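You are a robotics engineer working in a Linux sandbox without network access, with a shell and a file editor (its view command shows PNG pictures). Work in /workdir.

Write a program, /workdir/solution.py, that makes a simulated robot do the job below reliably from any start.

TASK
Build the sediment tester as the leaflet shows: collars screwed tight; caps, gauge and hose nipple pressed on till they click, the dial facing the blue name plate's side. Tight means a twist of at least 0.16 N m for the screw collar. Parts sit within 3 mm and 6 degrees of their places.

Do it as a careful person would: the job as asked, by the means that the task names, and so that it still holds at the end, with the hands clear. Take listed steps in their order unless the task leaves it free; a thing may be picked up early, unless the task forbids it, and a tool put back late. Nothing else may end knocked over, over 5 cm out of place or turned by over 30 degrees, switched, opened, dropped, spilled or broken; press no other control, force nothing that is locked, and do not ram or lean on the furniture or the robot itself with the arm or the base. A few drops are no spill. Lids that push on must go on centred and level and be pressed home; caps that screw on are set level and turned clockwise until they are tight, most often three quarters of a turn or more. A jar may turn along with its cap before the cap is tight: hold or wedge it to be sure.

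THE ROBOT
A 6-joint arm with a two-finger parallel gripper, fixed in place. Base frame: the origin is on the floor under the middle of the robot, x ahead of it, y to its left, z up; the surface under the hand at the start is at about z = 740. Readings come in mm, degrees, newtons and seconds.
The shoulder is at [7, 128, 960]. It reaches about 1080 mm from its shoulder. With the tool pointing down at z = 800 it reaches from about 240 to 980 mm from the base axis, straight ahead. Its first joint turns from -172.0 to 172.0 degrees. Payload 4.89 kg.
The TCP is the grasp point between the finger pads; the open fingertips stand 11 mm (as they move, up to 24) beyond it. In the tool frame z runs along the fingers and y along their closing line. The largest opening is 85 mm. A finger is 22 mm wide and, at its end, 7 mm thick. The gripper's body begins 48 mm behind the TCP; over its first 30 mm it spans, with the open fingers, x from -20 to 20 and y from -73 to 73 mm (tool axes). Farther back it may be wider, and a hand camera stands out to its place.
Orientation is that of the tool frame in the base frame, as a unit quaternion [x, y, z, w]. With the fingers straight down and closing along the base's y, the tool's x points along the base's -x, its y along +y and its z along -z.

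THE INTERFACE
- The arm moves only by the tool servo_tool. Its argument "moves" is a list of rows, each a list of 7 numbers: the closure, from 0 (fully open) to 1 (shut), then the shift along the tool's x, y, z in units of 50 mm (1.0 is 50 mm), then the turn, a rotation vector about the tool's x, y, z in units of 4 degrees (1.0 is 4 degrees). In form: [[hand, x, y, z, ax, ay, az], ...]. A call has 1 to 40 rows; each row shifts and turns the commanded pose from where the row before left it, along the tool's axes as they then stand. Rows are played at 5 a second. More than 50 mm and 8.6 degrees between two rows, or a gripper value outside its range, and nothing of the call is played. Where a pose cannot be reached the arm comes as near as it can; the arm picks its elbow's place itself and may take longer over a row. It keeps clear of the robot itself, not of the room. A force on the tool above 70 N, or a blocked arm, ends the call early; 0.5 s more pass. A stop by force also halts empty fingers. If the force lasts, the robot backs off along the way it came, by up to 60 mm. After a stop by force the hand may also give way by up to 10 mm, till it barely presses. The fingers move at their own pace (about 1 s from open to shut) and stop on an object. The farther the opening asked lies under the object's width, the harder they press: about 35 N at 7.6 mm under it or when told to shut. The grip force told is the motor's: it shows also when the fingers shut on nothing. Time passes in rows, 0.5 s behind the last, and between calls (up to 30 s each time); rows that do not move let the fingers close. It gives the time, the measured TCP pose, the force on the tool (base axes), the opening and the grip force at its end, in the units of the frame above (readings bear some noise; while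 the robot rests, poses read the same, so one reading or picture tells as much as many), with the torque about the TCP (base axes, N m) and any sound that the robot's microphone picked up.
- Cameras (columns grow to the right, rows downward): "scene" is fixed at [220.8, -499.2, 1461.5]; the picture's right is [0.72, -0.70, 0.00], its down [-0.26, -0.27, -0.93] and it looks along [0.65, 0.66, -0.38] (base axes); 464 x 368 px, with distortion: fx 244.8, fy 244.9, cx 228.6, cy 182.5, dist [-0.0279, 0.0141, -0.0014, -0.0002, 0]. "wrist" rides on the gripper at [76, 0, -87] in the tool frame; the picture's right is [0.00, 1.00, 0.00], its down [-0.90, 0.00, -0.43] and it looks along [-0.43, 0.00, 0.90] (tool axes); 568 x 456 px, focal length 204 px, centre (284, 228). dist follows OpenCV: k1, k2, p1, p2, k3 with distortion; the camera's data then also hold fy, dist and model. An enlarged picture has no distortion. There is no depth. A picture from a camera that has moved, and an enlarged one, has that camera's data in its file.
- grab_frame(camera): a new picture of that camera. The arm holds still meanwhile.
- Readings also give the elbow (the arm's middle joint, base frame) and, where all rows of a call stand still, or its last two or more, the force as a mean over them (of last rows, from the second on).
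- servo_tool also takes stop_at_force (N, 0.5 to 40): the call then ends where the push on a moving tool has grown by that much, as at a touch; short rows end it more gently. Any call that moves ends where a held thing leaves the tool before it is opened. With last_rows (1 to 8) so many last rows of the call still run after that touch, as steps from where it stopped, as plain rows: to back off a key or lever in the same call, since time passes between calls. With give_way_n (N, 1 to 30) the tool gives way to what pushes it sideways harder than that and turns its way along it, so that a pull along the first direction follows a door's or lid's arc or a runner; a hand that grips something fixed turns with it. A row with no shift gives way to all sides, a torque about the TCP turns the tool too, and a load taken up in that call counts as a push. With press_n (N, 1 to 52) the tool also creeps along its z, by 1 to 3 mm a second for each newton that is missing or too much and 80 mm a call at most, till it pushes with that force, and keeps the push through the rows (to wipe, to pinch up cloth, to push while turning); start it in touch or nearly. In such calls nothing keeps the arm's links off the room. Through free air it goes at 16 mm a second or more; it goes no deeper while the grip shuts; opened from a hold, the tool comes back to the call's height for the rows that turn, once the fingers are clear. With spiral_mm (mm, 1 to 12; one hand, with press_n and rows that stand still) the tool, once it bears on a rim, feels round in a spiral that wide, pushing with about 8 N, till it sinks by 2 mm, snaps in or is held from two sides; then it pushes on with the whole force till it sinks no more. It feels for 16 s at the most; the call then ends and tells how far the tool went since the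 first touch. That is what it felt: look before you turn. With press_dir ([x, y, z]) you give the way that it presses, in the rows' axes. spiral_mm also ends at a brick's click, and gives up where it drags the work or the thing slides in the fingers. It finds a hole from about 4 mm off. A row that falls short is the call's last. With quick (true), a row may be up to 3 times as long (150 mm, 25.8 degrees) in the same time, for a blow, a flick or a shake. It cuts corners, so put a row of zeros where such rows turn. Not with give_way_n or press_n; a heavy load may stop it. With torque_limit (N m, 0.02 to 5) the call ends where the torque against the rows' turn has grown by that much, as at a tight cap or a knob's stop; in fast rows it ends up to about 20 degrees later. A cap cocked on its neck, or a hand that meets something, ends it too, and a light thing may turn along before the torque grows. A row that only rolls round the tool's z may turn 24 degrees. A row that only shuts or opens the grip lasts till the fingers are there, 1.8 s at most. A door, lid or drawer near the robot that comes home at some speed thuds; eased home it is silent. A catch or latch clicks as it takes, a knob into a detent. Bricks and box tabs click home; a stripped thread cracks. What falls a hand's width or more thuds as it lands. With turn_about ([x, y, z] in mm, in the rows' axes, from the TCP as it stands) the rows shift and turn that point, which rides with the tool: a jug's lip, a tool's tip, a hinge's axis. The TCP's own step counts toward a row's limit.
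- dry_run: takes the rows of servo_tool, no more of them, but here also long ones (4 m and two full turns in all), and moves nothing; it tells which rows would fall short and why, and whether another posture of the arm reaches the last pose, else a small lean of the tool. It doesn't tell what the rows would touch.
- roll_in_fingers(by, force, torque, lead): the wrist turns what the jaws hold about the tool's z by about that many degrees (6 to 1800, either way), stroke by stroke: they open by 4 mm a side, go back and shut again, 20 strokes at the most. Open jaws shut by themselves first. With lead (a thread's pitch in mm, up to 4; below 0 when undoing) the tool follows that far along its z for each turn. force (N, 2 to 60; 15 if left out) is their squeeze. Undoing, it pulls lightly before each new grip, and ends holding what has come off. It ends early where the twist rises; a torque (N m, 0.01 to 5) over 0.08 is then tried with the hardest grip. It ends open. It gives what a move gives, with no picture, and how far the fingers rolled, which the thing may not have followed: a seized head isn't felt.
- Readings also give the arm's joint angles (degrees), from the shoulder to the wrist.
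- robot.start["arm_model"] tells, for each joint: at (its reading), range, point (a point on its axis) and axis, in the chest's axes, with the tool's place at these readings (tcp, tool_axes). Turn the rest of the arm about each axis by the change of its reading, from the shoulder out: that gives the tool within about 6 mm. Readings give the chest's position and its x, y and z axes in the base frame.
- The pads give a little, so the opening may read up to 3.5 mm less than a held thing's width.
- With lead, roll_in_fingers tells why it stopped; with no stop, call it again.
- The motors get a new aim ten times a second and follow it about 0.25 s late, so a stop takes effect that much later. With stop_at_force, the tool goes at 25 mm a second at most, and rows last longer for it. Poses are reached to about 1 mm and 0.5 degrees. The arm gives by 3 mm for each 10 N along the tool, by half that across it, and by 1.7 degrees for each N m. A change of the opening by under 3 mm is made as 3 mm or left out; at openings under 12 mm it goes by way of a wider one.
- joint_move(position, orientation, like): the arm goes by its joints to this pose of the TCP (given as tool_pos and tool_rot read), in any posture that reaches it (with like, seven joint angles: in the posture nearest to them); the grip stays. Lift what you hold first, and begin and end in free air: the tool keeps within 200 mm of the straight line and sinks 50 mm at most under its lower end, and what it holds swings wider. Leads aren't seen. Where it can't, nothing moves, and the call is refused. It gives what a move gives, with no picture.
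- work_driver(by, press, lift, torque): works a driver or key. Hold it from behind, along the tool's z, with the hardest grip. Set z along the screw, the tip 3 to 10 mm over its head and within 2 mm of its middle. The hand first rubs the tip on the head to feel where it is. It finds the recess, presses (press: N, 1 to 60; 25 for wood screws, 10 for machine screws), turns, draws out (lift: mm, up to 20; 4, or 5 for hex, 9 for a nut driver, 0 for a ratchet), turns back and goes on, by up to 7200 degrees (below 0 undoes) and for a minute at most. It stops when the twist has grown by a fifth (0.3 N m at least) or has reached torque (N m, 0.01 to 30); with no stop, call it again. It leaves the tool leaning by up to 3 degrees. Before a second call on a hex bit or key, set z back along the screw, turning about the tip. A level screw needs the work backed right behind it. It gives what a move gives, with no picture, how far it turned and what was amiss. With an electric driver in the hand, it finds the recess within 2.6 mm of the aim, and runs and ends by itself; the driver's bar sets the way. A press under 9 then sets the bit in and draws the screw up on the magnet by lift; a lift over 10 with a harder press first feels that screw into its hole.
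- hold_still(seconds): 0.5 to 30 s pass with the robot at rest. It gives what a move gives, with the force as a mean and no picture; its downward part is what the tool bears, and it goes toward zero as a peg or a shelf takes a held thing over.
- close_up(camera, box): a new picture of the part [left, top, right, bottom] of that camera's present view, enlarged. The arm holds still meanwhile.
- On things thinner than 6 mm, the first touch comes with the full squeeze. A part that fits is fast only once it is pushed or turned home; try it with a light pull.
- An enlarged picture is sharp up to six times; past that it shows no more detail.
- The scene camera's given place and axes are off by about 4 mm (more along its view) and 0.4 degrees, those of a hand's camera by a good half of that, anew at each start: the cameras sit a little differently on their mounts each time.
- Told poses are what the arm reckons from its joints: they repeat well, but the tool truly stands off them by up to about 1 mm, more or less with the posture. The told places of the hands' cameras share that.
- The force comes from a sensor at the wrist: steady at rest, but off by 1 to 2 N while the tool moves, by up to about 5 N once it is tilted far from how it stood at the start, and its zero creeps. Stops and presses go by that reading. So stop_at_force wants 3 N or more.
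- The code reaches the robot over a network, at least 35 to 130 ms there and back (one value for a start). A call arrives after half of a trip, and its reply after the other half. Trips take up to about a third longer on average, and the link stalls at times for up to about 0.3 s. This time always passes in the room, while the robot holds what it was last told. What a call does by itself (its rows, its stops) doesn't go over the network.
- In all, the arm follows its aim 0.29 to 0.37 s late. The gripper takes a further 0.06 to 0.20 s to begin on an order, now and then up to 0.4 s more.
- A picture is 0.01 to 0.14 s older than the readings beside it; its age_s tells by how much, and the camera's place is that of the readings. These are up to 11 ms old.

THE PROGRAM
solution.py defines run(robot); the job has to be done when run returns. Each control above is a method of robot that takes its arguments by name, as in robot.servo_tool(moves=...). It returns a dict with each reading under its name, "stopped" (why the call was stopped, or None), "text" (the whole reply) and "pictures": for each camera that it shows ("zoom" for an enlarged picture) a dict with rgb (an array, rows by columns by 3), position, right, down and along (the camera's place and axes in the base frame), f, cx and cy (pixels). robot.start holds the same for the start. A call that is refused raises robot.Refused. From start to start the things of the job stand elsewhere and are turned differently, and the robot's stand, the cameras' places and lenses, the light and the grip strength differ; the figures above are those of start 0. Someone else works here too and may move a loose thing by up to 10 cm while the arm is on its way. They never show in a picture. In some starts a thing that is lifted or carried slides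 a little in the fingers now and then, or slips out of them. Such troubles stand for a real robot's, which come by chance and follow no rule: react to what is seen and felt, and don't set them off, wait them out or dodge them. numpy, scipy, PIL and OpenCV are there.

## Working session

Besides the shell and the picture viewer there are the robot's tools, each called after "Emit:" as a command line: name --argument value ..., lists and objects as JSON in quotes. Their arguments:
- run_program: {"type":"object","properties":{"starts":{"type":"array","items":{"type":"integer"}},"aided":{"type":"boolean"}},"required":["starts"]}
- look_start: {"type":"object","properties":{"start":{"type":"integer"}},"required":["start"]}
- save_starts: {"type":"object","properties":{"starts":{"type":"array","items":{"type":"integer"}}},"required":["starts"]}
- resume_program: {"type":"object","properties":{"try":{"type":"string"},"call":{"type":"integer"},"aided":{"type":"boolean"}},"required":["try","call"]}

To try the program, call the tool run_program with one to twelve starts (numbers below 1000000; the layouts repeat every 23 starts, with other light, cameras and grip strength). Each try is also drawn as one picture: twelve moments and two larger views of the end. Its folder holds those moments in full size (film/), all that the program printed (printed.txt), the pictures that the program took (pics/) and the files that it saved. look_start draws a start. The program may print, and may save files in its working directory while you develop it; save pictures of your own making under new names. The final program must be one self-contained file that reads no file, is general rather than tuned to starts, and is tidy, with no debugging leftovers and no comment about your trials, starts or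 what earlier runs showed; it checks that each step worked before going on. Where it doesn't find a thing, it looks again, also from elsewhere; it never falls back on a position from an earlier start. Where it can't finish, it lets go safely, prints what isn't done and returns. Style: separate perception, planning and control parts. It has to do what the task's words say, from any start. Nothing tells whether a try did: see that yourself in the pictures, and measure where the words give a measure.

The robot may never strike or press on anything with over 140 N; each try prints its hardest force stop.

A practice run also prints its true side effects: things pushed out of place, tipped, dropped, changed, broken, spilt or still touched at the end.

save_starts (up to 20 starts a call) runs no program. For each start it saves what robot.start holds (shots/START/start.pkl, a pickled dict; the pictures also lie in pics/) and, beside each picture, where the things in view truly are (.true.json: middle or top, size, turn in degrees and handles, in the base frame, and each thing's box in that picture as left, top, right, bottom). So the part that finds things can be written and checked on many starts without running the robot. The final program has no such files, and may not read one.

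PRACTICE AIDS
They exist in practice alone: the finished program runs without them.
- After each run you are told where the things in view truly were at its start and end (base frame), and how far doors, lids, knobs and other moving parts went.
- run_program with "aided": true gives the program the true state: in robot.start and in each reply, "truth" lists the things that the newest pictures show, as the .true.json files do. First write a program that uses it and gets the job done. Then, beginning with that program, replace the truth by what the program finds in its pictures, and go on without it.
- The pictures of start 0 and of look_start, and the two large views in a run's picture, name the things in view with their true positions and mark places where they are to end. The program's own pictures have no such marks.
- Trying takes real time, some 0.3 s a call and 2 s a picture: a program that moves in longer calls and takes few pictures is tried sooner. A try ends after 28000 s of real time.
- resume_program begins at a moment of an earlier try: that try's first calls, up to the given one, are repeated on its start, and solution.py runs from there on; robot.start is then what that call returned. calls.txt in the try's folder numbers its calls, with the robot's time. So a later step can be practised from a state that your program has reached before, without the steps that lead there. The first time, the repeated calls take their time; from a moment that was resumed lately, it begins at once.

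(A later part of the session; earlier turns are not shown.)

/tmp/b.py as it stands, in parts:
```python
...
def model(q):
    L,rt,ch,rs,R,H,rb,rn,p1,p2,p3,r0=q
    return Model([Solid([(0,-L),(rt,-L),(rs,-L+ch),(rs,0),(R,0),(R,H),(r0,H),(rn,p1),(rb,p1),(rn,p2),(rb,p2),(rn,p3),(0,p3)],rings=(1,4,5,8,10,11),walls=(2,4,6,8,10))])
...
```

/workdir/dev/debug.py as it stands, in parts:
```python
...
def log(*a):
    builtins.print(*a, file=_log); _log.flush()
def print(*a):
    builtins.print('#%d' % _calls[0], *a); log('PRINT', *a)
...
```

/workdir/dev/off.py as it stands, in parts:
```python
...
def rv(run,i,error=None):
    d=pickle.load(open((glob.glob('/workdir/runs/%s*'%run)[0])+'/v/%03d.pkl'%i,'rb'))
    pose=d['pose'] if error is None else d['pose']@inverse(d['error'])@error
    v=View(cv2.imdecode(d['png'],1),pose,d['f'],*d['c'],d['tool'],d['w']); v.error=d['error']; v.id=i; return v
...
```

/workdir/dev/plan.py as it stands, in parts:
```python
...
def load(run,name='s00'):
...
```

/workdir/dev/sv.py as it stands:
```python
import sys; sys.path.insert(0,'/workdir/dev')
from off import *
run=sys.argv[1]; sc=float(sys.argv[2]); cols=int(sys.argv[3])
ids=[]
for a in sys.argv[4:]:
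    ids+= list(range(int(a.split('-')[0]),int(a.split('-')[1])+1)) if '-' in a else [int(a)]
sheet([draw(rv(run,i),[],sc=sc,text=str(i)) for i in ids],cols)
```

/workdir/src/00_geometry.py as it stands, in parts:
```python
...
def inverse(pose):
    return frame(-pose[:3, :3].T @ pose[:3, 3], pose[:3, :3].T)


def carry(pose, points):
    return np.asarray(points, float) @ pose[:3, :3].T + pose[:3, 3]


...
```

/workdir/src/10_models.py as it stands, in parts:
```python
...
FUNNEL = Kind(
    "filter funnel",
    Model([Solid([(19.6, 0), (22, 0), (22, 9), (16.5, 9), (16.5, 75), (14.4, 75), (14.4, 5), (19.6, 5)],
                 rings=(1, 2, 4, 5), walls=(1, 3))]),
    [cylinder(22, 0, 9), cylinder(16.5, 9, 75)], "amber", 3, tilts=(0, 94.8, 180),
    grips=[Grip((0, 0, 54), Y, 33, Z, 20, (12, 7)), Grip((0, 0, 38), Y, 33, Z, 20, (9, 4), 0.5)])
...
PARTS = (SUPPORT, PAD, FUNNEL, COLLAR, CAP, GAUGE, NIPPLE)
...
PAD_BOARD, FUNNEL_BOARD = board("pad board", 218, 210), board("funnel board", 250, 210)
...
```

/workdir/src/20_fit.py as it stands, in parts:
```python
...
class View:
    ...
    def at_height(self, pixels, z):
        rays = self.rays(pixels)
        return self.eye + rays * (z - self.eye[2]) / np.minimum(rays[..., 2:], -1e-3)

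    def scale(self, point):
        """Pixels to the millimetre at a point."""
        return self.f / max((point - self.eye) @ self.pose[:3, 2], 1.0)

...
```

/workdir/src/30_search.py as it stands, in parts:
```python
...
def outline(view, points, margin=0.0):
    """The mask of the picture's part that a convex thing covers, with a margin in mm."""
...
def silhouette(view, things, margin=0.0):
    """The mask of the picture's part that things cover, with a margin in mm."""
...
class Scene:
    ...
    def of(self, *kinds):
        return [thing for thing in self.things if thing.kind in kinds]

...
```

View /tmp/m.png

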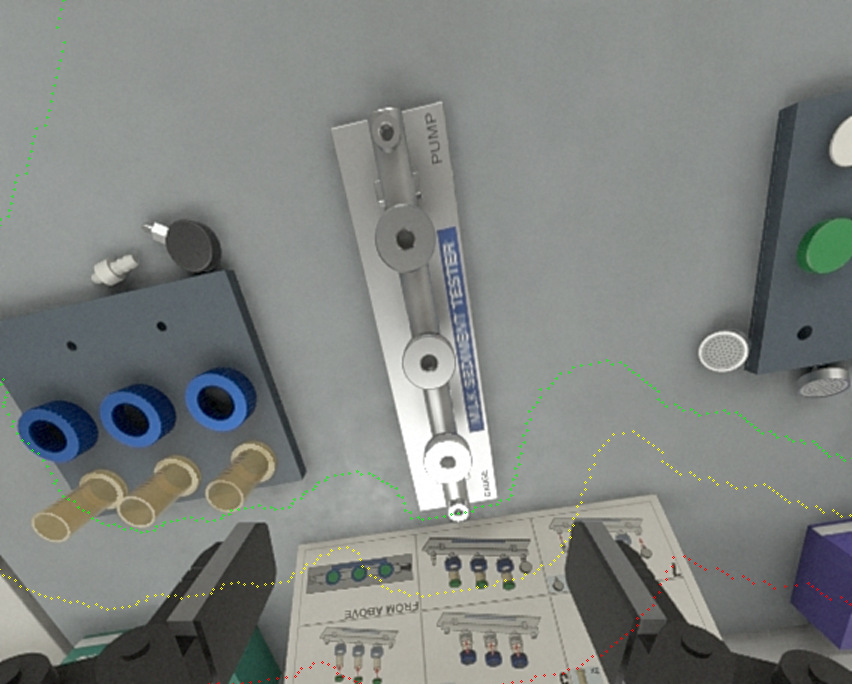

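```bash
cd /workdir && cat > /tmp/h.py <<'E'
import sys,re; sys.path.insert(0,'/workdir/dev')
from plan import *
ims=[]
for n in range(1,9):
    run='041_start%d'%n; s,d=load(run,'s00'); b=s.of(FUNNEL_BOARD)[0]
    L=open('/workdir/runs/%s/log.txt'%run).read().split('SEAT')[0].split('CAL')[1]
    i=int(re.findall(r'FIX v(\d+) funnel',L)[0]); v=rv(run,i)
    g=v.smooth.mean(2); top=outline(v,carry(b.pose,np.array([l[0]*[.9,.9,1] for l in b.kind.model.lines[:4]])))&~silhouette(v,s.of(*PARTS),5)
    m=(g<0.55*np.median(g[top]))&top
    _,_,st,c=cv2.connectedComponentsWithStats(m.astype(np.uint8))
    print(n,[(carry(inverse(b.pose),v.at_height(x,s.bench+20))[:2].round(1).tolist(),round(np.sqrt(a/np.pi)/v.scale(b.middle),1)) for x,a in zip(c[1:],st[1:,4]) if a>8], 'funnels',[carry(inverse(b.pose),t.middle)[:2].round().tolist() for t in s.of(FUNNEL)][:1], 'to robot',carry(inverse(b.pose),[0,0,740])[:2].round())
E
OMP_NUM_THREADS=1 python3 /tmp/h.py; python3 dev/sv.py 042 1 2 26 43
```

```text
1 [([50.1, 72.2], np.float64(4.8)), ([93.6, 32.5], np.float64(3.4)), ([-39.9, 72.4], np.float64(4.3))] funnels [[85.0, -72.0]] to robot [636. 684.]
2 [([50.0, 72.2], np.float64(4.7)), ([-40.0, 72.5], np.float64(4.3))] funnels [[85.0, -72.0]] to robot [535. 636.]
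3 [([49.8, 72.4], np.float64(4.9)), ([88.1, 34.2], np.float64(4.5)), ([-40.2, 72.6], np.float64(4.6)), ([1.3, 34.8], np.float64(4.3)), ([-85.1, 35.1], np.float64(3.0))] funnels [[85.0, -72.0]] to robot [586. 735.]
4 [([50.1, 72.9], np.float64(4.4)), ([-39.7, 73.1], np.float64(4.1))] funnels [[-0.0, -71.0]] to robot [625. 717.]
5 [([49.6, 72.4], np.float64(4.3)), ([90.8, 33.2], np.float64(3.1)), ([-40.1, 72.2], np.float64(3.9))] funnels [[85.0, -71.0]] to robot [535. 735.]
6 [([50.1, 72.1], np.float64(4.7)), ([-39.9, 72.0], np.float64(4.9)), ([-13.3, 31.0], np.float64(3.4)), ([-96.2, 31.7], np.float64(4.2))] funnels [[85.0, -72.0]] to robot [334. 911.]
7 [([49.8, 72.8], np.float64(4.6)), ([-40.0, 72.8], np.float64(4.6))] funnels [[-85.0, -71.0]] to robot [371. 830.]
8 [([49.5, 72.0], np.float64(4.6)), ([93.1, 32.6], np.float64(5.4)), ([5.4, 33.9], np.float64(4.9)), ([-40.5, 71.7], np.float64(3.9)), ([-78.8, 33.8], np.float64(3.8))] funnels [[85.0, -72.0]] to robot [625. 698.]
```

View /tmp/m.png

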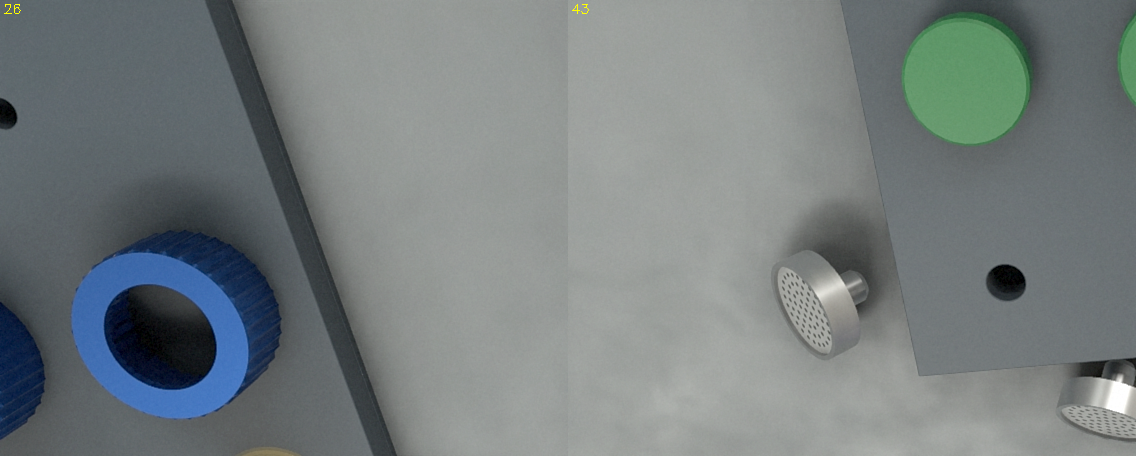

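```bash
cd /workdir && ls && wc -l src/*.py dev/*.py
```

```text
__pycache__
bench
build.sh
dev
log.txt
pics
runs
shots
solution.py
src
start0
   107 src/00_geometry.py
   380 src/10_models.py
    35 src/15_hand.py
   253 src/20_fit.py
   472 src/30_search.py
   328 src/40_plan.py
   196 src/50_arm.py
   238 src/60_survey.py
   389 src/70_job.py
    60 dev/base.py
    54 dev/bench_feat.py
    25 dev/bench_id.py
    35 dev/bench_make.py
    24 dev/bench_truth.py
   195 dev/debug.py
    45 dev/exp.py
    20 dev/idv.py
    58 dev/meas.py
     9 dev/mk.py
     9 dev/mont.py
    33 dev/off.py
    31 dev/plan.py
     9 dev/reid.py
     3 dev/sub.py
     7 dev/sv.py
  3015 total
```

```bash
cd /workdir && cat src/00*.py src/10*.py
```

```text
"""Assembles the milk sediment tester as its leaflet shows.

Sections: geometry, part models, perception, planning, control, the job.
Lengths are in mm, angles in degrees, poses are 4 x 4 matrices in the base frame.
"""
import copy
import functools
import itertools

import cv2
import numpy as np
from scipy.optimize import least_squares
from scipy.spatial.transform import Rotation

# =============================================================================
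# Geometry
# =============================================================================

X, Y, Z = np.eye(3)


def unit(v):
    v = np.asarray(v, float)
    return v / np.maximum(np.linalg.norm(v, axis=-1, keepdims=True), 1e-12)


def norm(v):
    return float(np.linalg.norm(v))


def frame(position=(0, 0, 0), rotation=None):
    pose = np.eye(4)
    pose[:3, 3] = position
    if rotation is not None:
        pose[:3, :3] = rotation
    return pose


def turn(axis, degrees):
    """The pose that turns about an axis through the origin."""
    return frame(rotation=Rotation.from_rotvec(unit(axis) * np.radians(degrees)).as_matrix())


def inverse(pose):
    return frame(-pose[:3, :3].T @ pose[:3, 3], pose[:3, :3].T)


def carry(pose, points):
    return np.asarray(points, float) @ pose[:3, :3].T + pose[:3, 3]


def shifted(pose, shift):
    return frame(pose[:3, 3] + shift, pose[:3, :3])


def placed(pose, position):
    return frame(position, pose[:3, :3])


def heading(degrees):
    return np.array([np.cos(np.radians(degrees)), np.sin(np.radians(degrees)), 0.0])


def bearing(v):
    return float(np.degrees(np.arctan2(v[1], v[0])))


def wrap(degrees):
    return (degrees + 180.0) % 360.0 - 180.0


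def angle_between(a, b):
    return float(np.degrees(np.arccos(np.clip(unit(a) @ unit(b), -1, 1))))


def flat(v):
    return np.array([v[0], v[1], 0.0])


def ray_at(ray, height):
    """The point at a height of a ray that is given as (eye, direction)."""
    eye, way = ray
    return eye + way * (height - eye[2]) / way[2]


def rotation_between(a, b):
    """Rotation vector (degrees, in a's axes) that takes pose a's axes to pose b's."""
    return Rotation.from_matrix(a[:3, :3].T @ b[:3, :3]).as_rotvec(degrees=True)


def blend(a, b, share):
    step = Rotation.from_rotvec(rotation_between(a, b) * share, degrees=True).as_matrix()
    return frame(a[:3, 3] + share * (b[:3, 3] - a[:3, 3]), a[:3, :3] @ step)


def with_axis(position, z_axis, x_hint=X):
    """The pose with the given z axis whose x axis lies nearest to the hint."""
    z = unit(z_axis)
    if norm(np.cross(z, x_hint)) < 1e-3:
        x_hint = Y if abs(z[1]) < 0.9 else Z
    y = unit(np.cross(z, x_hint))
    return frame(position, np.column_stack([np.cross(y, z), y, z]))


def tool_down(position, yaw, lean=0.0):
    """Fingers down and the camera facing along yaw; lean swings the fingertips that way."""
    return frame(position) @ turn(Z, yaw) @ turn(Y, 180 - lean)


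# =============================================================================
# Part models
# =============================================================================

class Solid:
    """A body of revolution about z, given by its closed (radius, height) profile.

    rings are the profile corners that show as edges, walls the profile sides that show as outlines.
    """

    def __init__(self, profile, rings=(), walls=(), pose=None):
        self.profile = np.array(profile, float)
        self.rings, self.walls = rings, walls
        self.pose = np.eye(4) if pose is None else pose
        self.low = self.profile[:, 1].min()
        grid = np.round((self.profile - [0, self.low]) * 10).astype(np.int32) + [5, 5]
        section = np.zeros((grid[:, 1].max() + 6, grid[:, 0].max() + 6), np.uint8)
        cv2.fillPoly(section, [grid], 1)
        section[:, :6] = section[:, 6:7]
        self.section = cv2.erode(section, np.ones((5, 5), np.uint8), borderType=cv2.BORDER_REPLICATE) > 0

    def moved(self, pose):
        solid = copy.copy(self)
        solid.pose = pose @ self.pose
        return solid

    def contains(self, points):
        local = carry(inverse(self.pose), points)
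        col = (np.hypot(local[..., 0], local[..., 1]) * 10 + 5.5).astype(int)
        row = np.floor((local[..., 2] - self.low) * 10 + 5.5).astype(int)
        rows, cols = self.section.shape
        return self.section[np.clip(row, 0, rows - 1), np.minimum(col, cols - 1)]

    def edges(self, eye, spacing):
        """Points and tangents of the edges that may show from the eye."""
        eye = carry(inverse(self.pose), eye)
        points, tangents = [np.zeros((0, 3))], [np.zeros((0, 3))]
        for r, z in self.profile[list(self.rings)]:
            a = np.linspace(0, 2 * np.pi, max(12, int(2 * np.pi * r / spacing)), endpoint=False)
            points.append(np.column_stack([r * np.cos(a), r * np.sin(a), np.full_like(a, z)]))
            tangents.append(np.column_stack([-np.sin(a), np.cos(a), 0 * a]))
        for i in self.walls:
            (r0, z0), (r1, z1) = self.profile[i], self.profile[i + 1]
            cosine = (r0 + (eye[2] - z0) * (r1 - r0) / (z1 - z0)) / max(np.hypot(*eye[:2]), 1e-6)
            if abs(cosine) >= 1:
                continue
            count = max(2, int(abs(z1 - z0) / spacing))
            share = ((np.arange(count) + 0.5) / count)[:, None]
            for sign in (-1, 1):
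                out = heading(bearing(eye) + sign * np.degrees(np.arccos(cosine)))
                a, b = r0 * out + z0 * Z, r1 * out + z1 * Z
                points.append(a + share * (b - a))
                tangents.append(np.tile(unit(b - a), (count, 1)))
        return carry(self.pose, np.vstack(points)), np.vstack(tangents) @ self.pose[:3, :3].T

    def surface(self, spacing):
        """Points spread over the body's skin."""
        points = []
        for a, b in zip(self.profile[:-1], self.profile[1:]):
            for r, z in np.linspace(a, b, int(norm(b - a) / spacing) + 2)[:-1]:
                t = np.linspace(0, 2 * np.pi, 4 * int(np.pi * r / spacing / 2) + 4, endpoint=False)
                points.append(np.column_stack([r * np.cos(t), r * np.sin(t), np.full_like(t, z)]))
        return carry(self.pose, np.vstack(points))


class Model:
    """A rigid thing's looks: solids, straight edges, rings of dark dots as (radius, height), cores that only hide."""

    def __init__(self, solids, lines=(), dots=(), cores=()):
        self.solids, self.cores, self.dots = list(solids), list(cores), np.array(dots, float).reshape(-1, 2)
        self.lines = [np.array(line, float) for line in lines]
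        self.skin = np.vstack([s.surface(3.0) for s in self.solids] + self.lines)
        self.middle = (self.skin.min(0) + self.skin.max(0)) / 2
        self.span = 2 * float(np.linalg.norm(self.skin - self.middle, axis=1).max())

    def contains(self, points):
        inside = np.zeros(points.shape[:-1], bool)
        for solid in self.solids + self.cores:
            inside |= solid.contains(points)
        return inside

    def edges(self, eye, spacing):
        found = [s.edges(eye, spacing) for s in self.solids]
        for a, b in self.lines:
            count = max(2, int(norm(b - a) / spacing / 1.5))
            share = ((np.arange(count) + 0.5) / count)[:, None]
            found.append((a + share * (b - a), np.tile(unit(b - a), (count, 1))))
        return np.vstack([f[0] for f in found]), np.vstack([f[1] for f in found])


def rectangle(x0, x1, y0, y1, z):
    corners = [(x0, y0, z), (x1, y0, z), (x1, y1, z), (x0, y1, z)]
    return [(corners[i], corners[(i + 1) % 4]) for i in range(4)]


class Block:
    """The room that something takes up: a box, or a cylinder about z, given by its half sizes."""

    def __init__(self, pose, half, is_round=False):
        self.pose, self.half, self.is_round = pose, np.array(half, float), is_round
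        self.to_local = inverse(pose)
        self.extent = np.abs(pose[:3, :3]) @ (self.half[[0, 0, 1]] if is_round else self.half)

    def moved(self, pose):
        return Block(pose @ self.pose, self.half, self.is_round)

    def distance(self, points):
        local = np.abs(carry(self.to_local, points))
        if self.is_round:
            local = np.stack([np.hypot(local[..., 0], local[..., 1]), local[..., 2]], -1)
        over = local - self.half
        return np.linalg.norm(np.maximum(over, 0), axis=-1) + np.minimum(over.max(-1), 0)

    def contains(self, points):
        return self.distance(points) < -0.4

    def corners(self):
        if self.is_round:
            foot = [self.half[0] * heading(a) for a in range(0, 360, 15)]
        else:
            foot = [self.half * (x, y, 0) for x in (-1, 1) for y in (-1, 1)]
        return carry(self.pose, [point + side * self.half[-1] * Z for point in foot for side in (-1, 1)])


def cylinder(radius, z0, z1, pose=np.eye(4)):
    return Block(pose @ frame((0, 0, (z0 + z1) / 2)), (radius, (z1 - z0) / 2), True)


def box(length, width, z0, z1, x=0.0):
    return Block(frame((x, 0, (z0 + z1) / 2)), (length / 2, width / 2, (z1 - z0) / 2))


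class Grip:
    """Where the jaws can close on a part: across a centre, on two lines of contact of some half length.

    bites tell how far the fingertips may go beyond the centre; cost ranks the grips of one part.
    """

    def __init__(self, centre, closing, width, line, half, bites, cost=0.0):
        self.centre, self.closing, self.width = np.array(centre, float), closing, width
        self.line, self.half, self.bites, self.cost = line, half, bites, cost

    def tools(self):
        """The tool's poses in the part's frame, with their costs."""
        for side, pitch in itertools.product((1, -1), np.arange(0, 360, 7.5)):
            axes = with_axis(self.centre, side * self.closing, Z) @ turn(Z, pitch) @ turn(X, 90)
            contact = np.linspace(-self.half, self.half, 21)[:, None] * (self.line @ axes[:3, :3])
            for (rank, bite), offset in itertools.product(enumerate(self.bites), (0, -5, 5)):
                on_pad = (np.abs(contact[:, 0] - offset) < 10) & (contact[:, 2] < bite - 1.5) & (contact[:, 2] > bite - 36)
                overlap = 2 * self.half * on_pad.mean()
                if overlap >= min(3.0, 1.9 * self.half):
                    yield (axes @ frame((offset, 0, bite - fingertip(self.width))),
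                           self.cost + 8 / min(overlap, 20) + 0.1 * rank + 0.15 * abs(offset))


class Nip:
    """A grip for a thin disc on a flat top. The fingers' ends are bevelled, so they lean and catch it with a corner.

    The corners stop just short of the top; the last of that way is gone by feel.
    """

    def __init__(self, width):
        self.width = width

    def tools(self):
        for side, (lean, cost) in itertools.product((1, -1), ((48, 5), (42, 8), (54, 5), (35, 11))):
            yield tool_down(2 * Z, 0, side * lean) @ frame((-11 * side, 0, -fingertip(self.width))), cost


class Face:
    """A round, flat face of a part that is either plain or has dark marks on it; the pose's z points out of it."""

    def __init__(self, pose, radius, marked):
        grid = np.mgrid[-radius:radius:1.1, -radius:radius:1.1, 0:1].reshape(3, -1).T
        self.points, self.normal, self.marked = carry(pose, grid[np.linalg.norm(grid, axis=1) < radius]), pose[:3, 2], marked


HUES = ("green", "blue", "amber")


class Kind:
    """A kind of thing: its looks, the room it takes, its grips and the ways it comes to rest.

    tilts are the angles (about its x) at which it lies on a flat top, perch is its height in its place on a board.
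    """

    def __init__(self, name, model, blocks, colour=None, count=1, grips=(), tilts=(), perch=None, faces=(), is_round=True):
        self.name, self.model, self.blocks, self.colour, self.count = name, model, blocks, colour, count
        self.grips, self.perch, self.faces, self.is_round = grips, perch, faces, is_round
        self.hue, self.top = colour if colour in HUES else None, float(model.skin[:, 2].max())
        self.rests = [self.set_down(turn(X, tilt)) for tilt in tilts]
        self.spins = np.array([turn(Z, a) for a in range(0, 360, 15 if is_round else 360)])

    def set_down(self, pose):
        """The pose, raised or lowered till the thing's lowest point is at height 0."""
        return shifted(pose, -carry(pose, self.model.skin)[:, 2].min() * Z)


def board(name, length, width):
    top, foot = (rectangle(-length / 2, length / 2, -width / 2, width / 2, z) for z in (BOARD_TOP, 0))
    block = box(length, width, 0, BOARD_TOP)
    return Kind(name, Model([], top + foot, cores=[block]), [block], is_round=False)


# Each part has z along its axis, pointing up once it is fitted. Its origin is the middle
# of the face that it is fitted by, or of the shoulder above its stem.
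SUPPORT = Kind(
    "pad support",
    Model([Solid([(0, -14), (4.5, -14), (6, -12.5), (6, 0), (19, 0), (19, 10.4), (17.1, 10.4), (16.3, 9.2), (16.3, 8.9),
                  (0, 8.9)], rings=(1, 4, 5, 6), walls=(2, 4))], dots=[(3.4 * ring, 8.9) for ring in range(5)]),
    [cylinder(19, 0, 10.4), cylinder(6, -14, 0)], "grey", 3, tilts=(0, 44, 90, 180), perch=0,
    faces=[Face(frame(8.9 * Z), 13, True)],
    grips=[Grip((0, 0, 5.2), Y, 38, Z, 5.2, (6, 3, 1))])
PAD = Kind(
    "cotton pad", Model([Solid([(0, 0), (15.95, 0), (15.95, 2), (0, 2)], rings=(1, 2))]),
    [cylinder(16, 0, 2)], "white", 3, tilts=(0,), perch=10, faces=[Face(frame(2 * Z), 13, False)],
    grips=[Grip((0, 0, 1), Y, 32, Z, 1, (3.5,)), Nip(32)])
FUNNEL = Kind(
    "filter funnel",
    Model([Solid([(19.6, 0), (22, 0), (22, 9), (16.5, 9), (16.5, 75), (14.4, 75), (14.4, 5), (19.6, 5)],
                 rings=(1, 2, 4, 5), walls=(1, 3))]),
    [cylinder(22, 0, 9), cylinder(16.5, 9, 75)], "amber", 3, tilts=(0, 94.8, 180),
    grips=[Grip((0, 0, 54), Y, 33, Z, 20, (12, 7)), Grip((0, 0, 38), Y, 33, Z, 20, (9, 4), 0.5)])
COLLAR = Kind(
    "screw collar",
    Model([Solid([(22.6, 0), (27.8, 0), (27.8, 26.5), (27, 27.5), (17.25, 27.5), (17.25, 24.5), (22.6, 24.5)],
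                 rings=(0, 1, 3, 4), walls=(1,))]),
    [cylinder(27.8, 0, 27.5)], "blue", 3, tilts=(0, 90, 180),
    grips=[Grip((0, 0, 17), Y, 55.5, Z, 10, (7, 3, -1, -3))])
CAP = Kind(
    "dust cap",
    Model([Solid([(17, 0), (20, 0), (20, 11), (19, 12), (0, 12), (0, 8), (17, 8)], rings=(0, 1, 2, 3), walls=(1,))]),
    [cylinder(20, 0, 12)], "green", 3, tilts=(0, 90, 180),
    grips=[Grip((0, 0, 6), Y, 40, Z, 5, (6, 3, 0))])
NIPPLE = Kind(
    "hose nipple",
    Model([Solid([(0, -10.4), (2.6, -10.4), (4, -8.9), (4, 0), (9, 0), (9, 13.9), (5.6, 13.9), (4, 20.9), (5.6, 20.9),
                  (4, 27.9), (5.6, 27.9), (4, 34.8), (0, 34.8)], rings=(1, 4, 5, 8, 10, 11), walls=(2, 4, 6, 8, 10))]),
    [cylinder(9, 0, 14), cylinder(4, -11, 0), cylinder(5.6, 14, 35)], "white", tilts=(90,),
    grips=[Grip((0, 0, 7), Y, 18, Z, 7, (6, 4, 2)), Grip((0, 0, 29), Y, 11.2, Z, 4, (5,), 4)]
    + [Grip((0, 0, 12), carry(turn(Y, skew), Z), 45.5, Y, 3, (6,), 4 + abs(skew) / 5) for skew in (0, -12, 12, -24, 24)])
# The gauge's dial looks along its -y.
DIAL = frame((0, 0, 31.7)) @ turn(X, 90)
NUT = [7.5 * heading(30 + 60 * i) for i in range(6)]
CASE = Solid([(0, -9), (18.8, -9), (19.8, -8.2), (19.8, 8.2), (18.8, 9), (0, 9)], rings=(2, 3), walls=(2,), pose=DIAL)
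STEM = Model([Solid([(0, -11), (2.8, -11), (4, -9.8), (4, 0), (6.5, 0), (6.5, 13), (0, 13)], rings=(1,), walls=(2,))],
             [(c, c + 12 * Z) for c in NUT] + [(NUT[i - 1], NUT[i]) for i in range(6)], cores=[CASE])
GAUGE_BODY = Model([CASE])
GAUGE = Kind(
    "vacuum gauge", Model([CASE] + STEM.solids, STEM.lines),
    [cylinder(20, -9, 9, DIAL), cylinder(8, 0, 12), cylinder(4, -11, 0)], "grey", tilts=(90, -90), is_round=False,
    faces=[Face(DIAL @ frame(9 * Z), 15, True), Face(DIAL @ turn(X, 180) @ frame(9 * Z), 15, False)],
    grips=[Grip(DIAL[:3, 3], carry(turn(Y, a), X), 40, Y, 7.5, (6, 4, 2)) for a in range(0, 360, 15)]
    + [Grip(DIAL[:3, 3], side * Y, 18, Z, 15, (8,)) for side in (-1, 1)]
    + [Grip((0, 0, 5), X, 14, Z, 5, (6, 4), 3), Grip((0, 0, 20.3), Z, 62.6, Y, 3, (6,), 5)])
PARTS = (SUPPORT, PAD, FUNNEL, COLLAR, CAP, GAUGE, NIPPLE)

BENCH_HEIGHT, BOARD_TOP = 740.0, 20.0
PAD_BOARD, FUNNEL_BOARD = board("pad board", 218, 210), board("funnel board", 250, 210)
PEDESTAL = Kind("pedestal", Model([Solid([(0, -10), (9, -10), (9, 0), (0, 0)])]), [cylinder(9, -10, 0)])

# The manifold has its origin on the bench, x toward the pump port and the name plate on the -y side.
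STATIONS = [frame((x, 0, 80)) for x in (0, -90, 90)]
PORTS = {GAUGE: frame((-158, 0, 58)), NIPPLE: frame((158, 0, 58))}
PLATE_TOP = 8.0
BOSS_PROFILE = [(0, -30), (9, -30), (9, -22), (22, -18), (22, -2), (20.5, 0), (7.8, 0), (6.7, -1.05), (6.7, -15), (0, -15)]
PORT_PROFILE = [(0, -15), (9.5, -15), (9.5, 0), (5.5, 0), (4.5, -1.1), (4.5, -12), (0, -12)]
BOSS = Kind("station", Model([Solid(BOSS_PROFILE, rings=(4, 5, 6, 7))]), [])
PORT = Kind("port", Model([Solid(PORT_PROFILE, rings=(2, 3, 4))]), [])
PIPE = cylinder(14, -178, 178, frame((0, 0, 34)) @ turn(Y, 90))
MANIFOLD = Kind(
    "manifold",
    Model([Solid(BOSS_PROFILE, rings=(4, 7), pose=pose) for pose in STATIONS]
          + [Solid(PORT_PROFILE, rings=(2, 4), pose=pose) for pose in PORTS.values()],
          rectangle(-180, 180, -45, 45, PLATE_TOP), cores=[PIPE]),
    [box(360, 90, 0, PLATE_TOP), PIPE] + [box(14, 36, 0, 36, x) for x in (-135, 135)]
    + [cylinder(22, -40, 0, pose) for pose in STATIONS] + [cylinder(9.5, -20, 0, pose) for pose in PORTS.values()],
    is_round=False)
NAME_PLATE = np.array([(x, y, PLATE_TOP) for x in range(-90, 91, 4) for y in (-39, -35, -31)], float)
BOARDS = (PAD_BOARD, FUNNEL_BOARD)
FIXTURES = (*BOARDS, MANIFOLD)


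class Thing:
    """Something on the bench, where it was last seen. seat is the place in the tester that it has taken.

    A propped part does not lie in one of its kind's rests; a trusted one has been found twice at the same place.
    """

    def __init__(self, kind, pose, propped=False):
        self.kind, self.pose, self.seat = kind, pose, None
        self.propped, self.trusted = propped, False

    @property
    def middle(self):
        return carry(self.pose, self.kind.model.middle)

    @property
    def top(self):
        return carry(self.pose, self.kind.top * Z)

    @property
    def tilt(self):
        return angle_between(self.pose[:3, 2], Z)

    @property
    def blocks(self):
        return [block.moved(self.pose) for block in self.kind.blocks]


class Fitting:
    """How a kind of part goes in. It sits on a base, at a height over that one's origin.

    Measured up from there: where it clears the base and where the close fit begins.
    """

    def __init__(self, base, height, clear, entry):
        self.base, self.height, self.clear, self.entry = base, height, clear, entry


# In the leaflet's order. A pad is let go where the fingertips meet the support's rim; a collar, on top of its thread.
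FITTINGS = {SUPPORT: Fitting(BOSS, 0, 14, 14), PAD: Fitting(SUPPORT, 8.9, 1, 1), FUNNEL: Fitting(SUPPORT, 5.3, 5.5, 5.5),
            COLLAR: Fitting(FUNNEL, -7.3, 82.5, 58), CAP: Fitting(FUNNEL, 66.7, 8.3, 8.3),
            GAUGE: Fitting(PORT, 0, 11, 11), NIPPLE: Fitting(PORT, 0, 11, 11)}
PUSH_FITS, PAD_DROP = (CAP, GAUGE, NIPPLE), 6.5


class Seat:
    """The place of one part. stack holds, by kind, the station or port and what has been put on it."""

    def __init__(self, kind, stack):
        self.kind, self.stack, self.fitting = kind, stack, FITTINGS[kind]
        self.done, self.tries = False, 0

    @property
    def part(self):
        return self.stack.get(self.kind)

    @property
    def site(self):
        return next(iter(self.stack.values()))

    @property
    def base(self):
        return self.stack[self.fitting.base]

    @property
    def pose(self):
        return placed(self.site.pose, self.base.top + (self.fitting.height - self.base.kind.top) * Z)

    @property
    def release(self):
        """The pose in which the part is let go."""
        return shifted(self.pose, PAD_DROP * (self.kind is PAD) * Z)

    @property
    def is_ready(self):
        return self.part is None and self.fitting.base in self.stack

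    def holds(self, thing):
        """Whether a part sits in this seat well enough to be fastened there."""
        axis = (self.site if self.kind is COLLAR else self).pose[:2, 3]
        return (thing.kind is self.kind and norm(thing.pose[:2, 3] - axis) < 3 and thing.tilt < 6
                and abs(thing.pose[2, 3] - self.pose[2, 3]) < 4 + 4 * (self.kind is COLLAR)
                and (self.kind.is_round or angle_between(thing.pose[:3, 0], self.pose[:3, 0]) < 32))

    def fill(self, thing):
        self.stack[self.kind], thing.seat = thing, self

    def vacate(self):
        self.stack.pop(self.kind).seat, self.done = None, False


def seats_on(manifold):
    """All seats in the order in which they are filled."""
    stations = [{BOSS: Thing(BOSS, manifold.pose @ pose)} for pose in STATIONS]
    ports = {kind: [{PORT: Thing(PORT, manifold.pose @ pose)}] for kind, pose in PORTS.items()}
    return [Seat(kind, stack) for kind in FITTINGS for stack in ports.get(kind, stations)]
```

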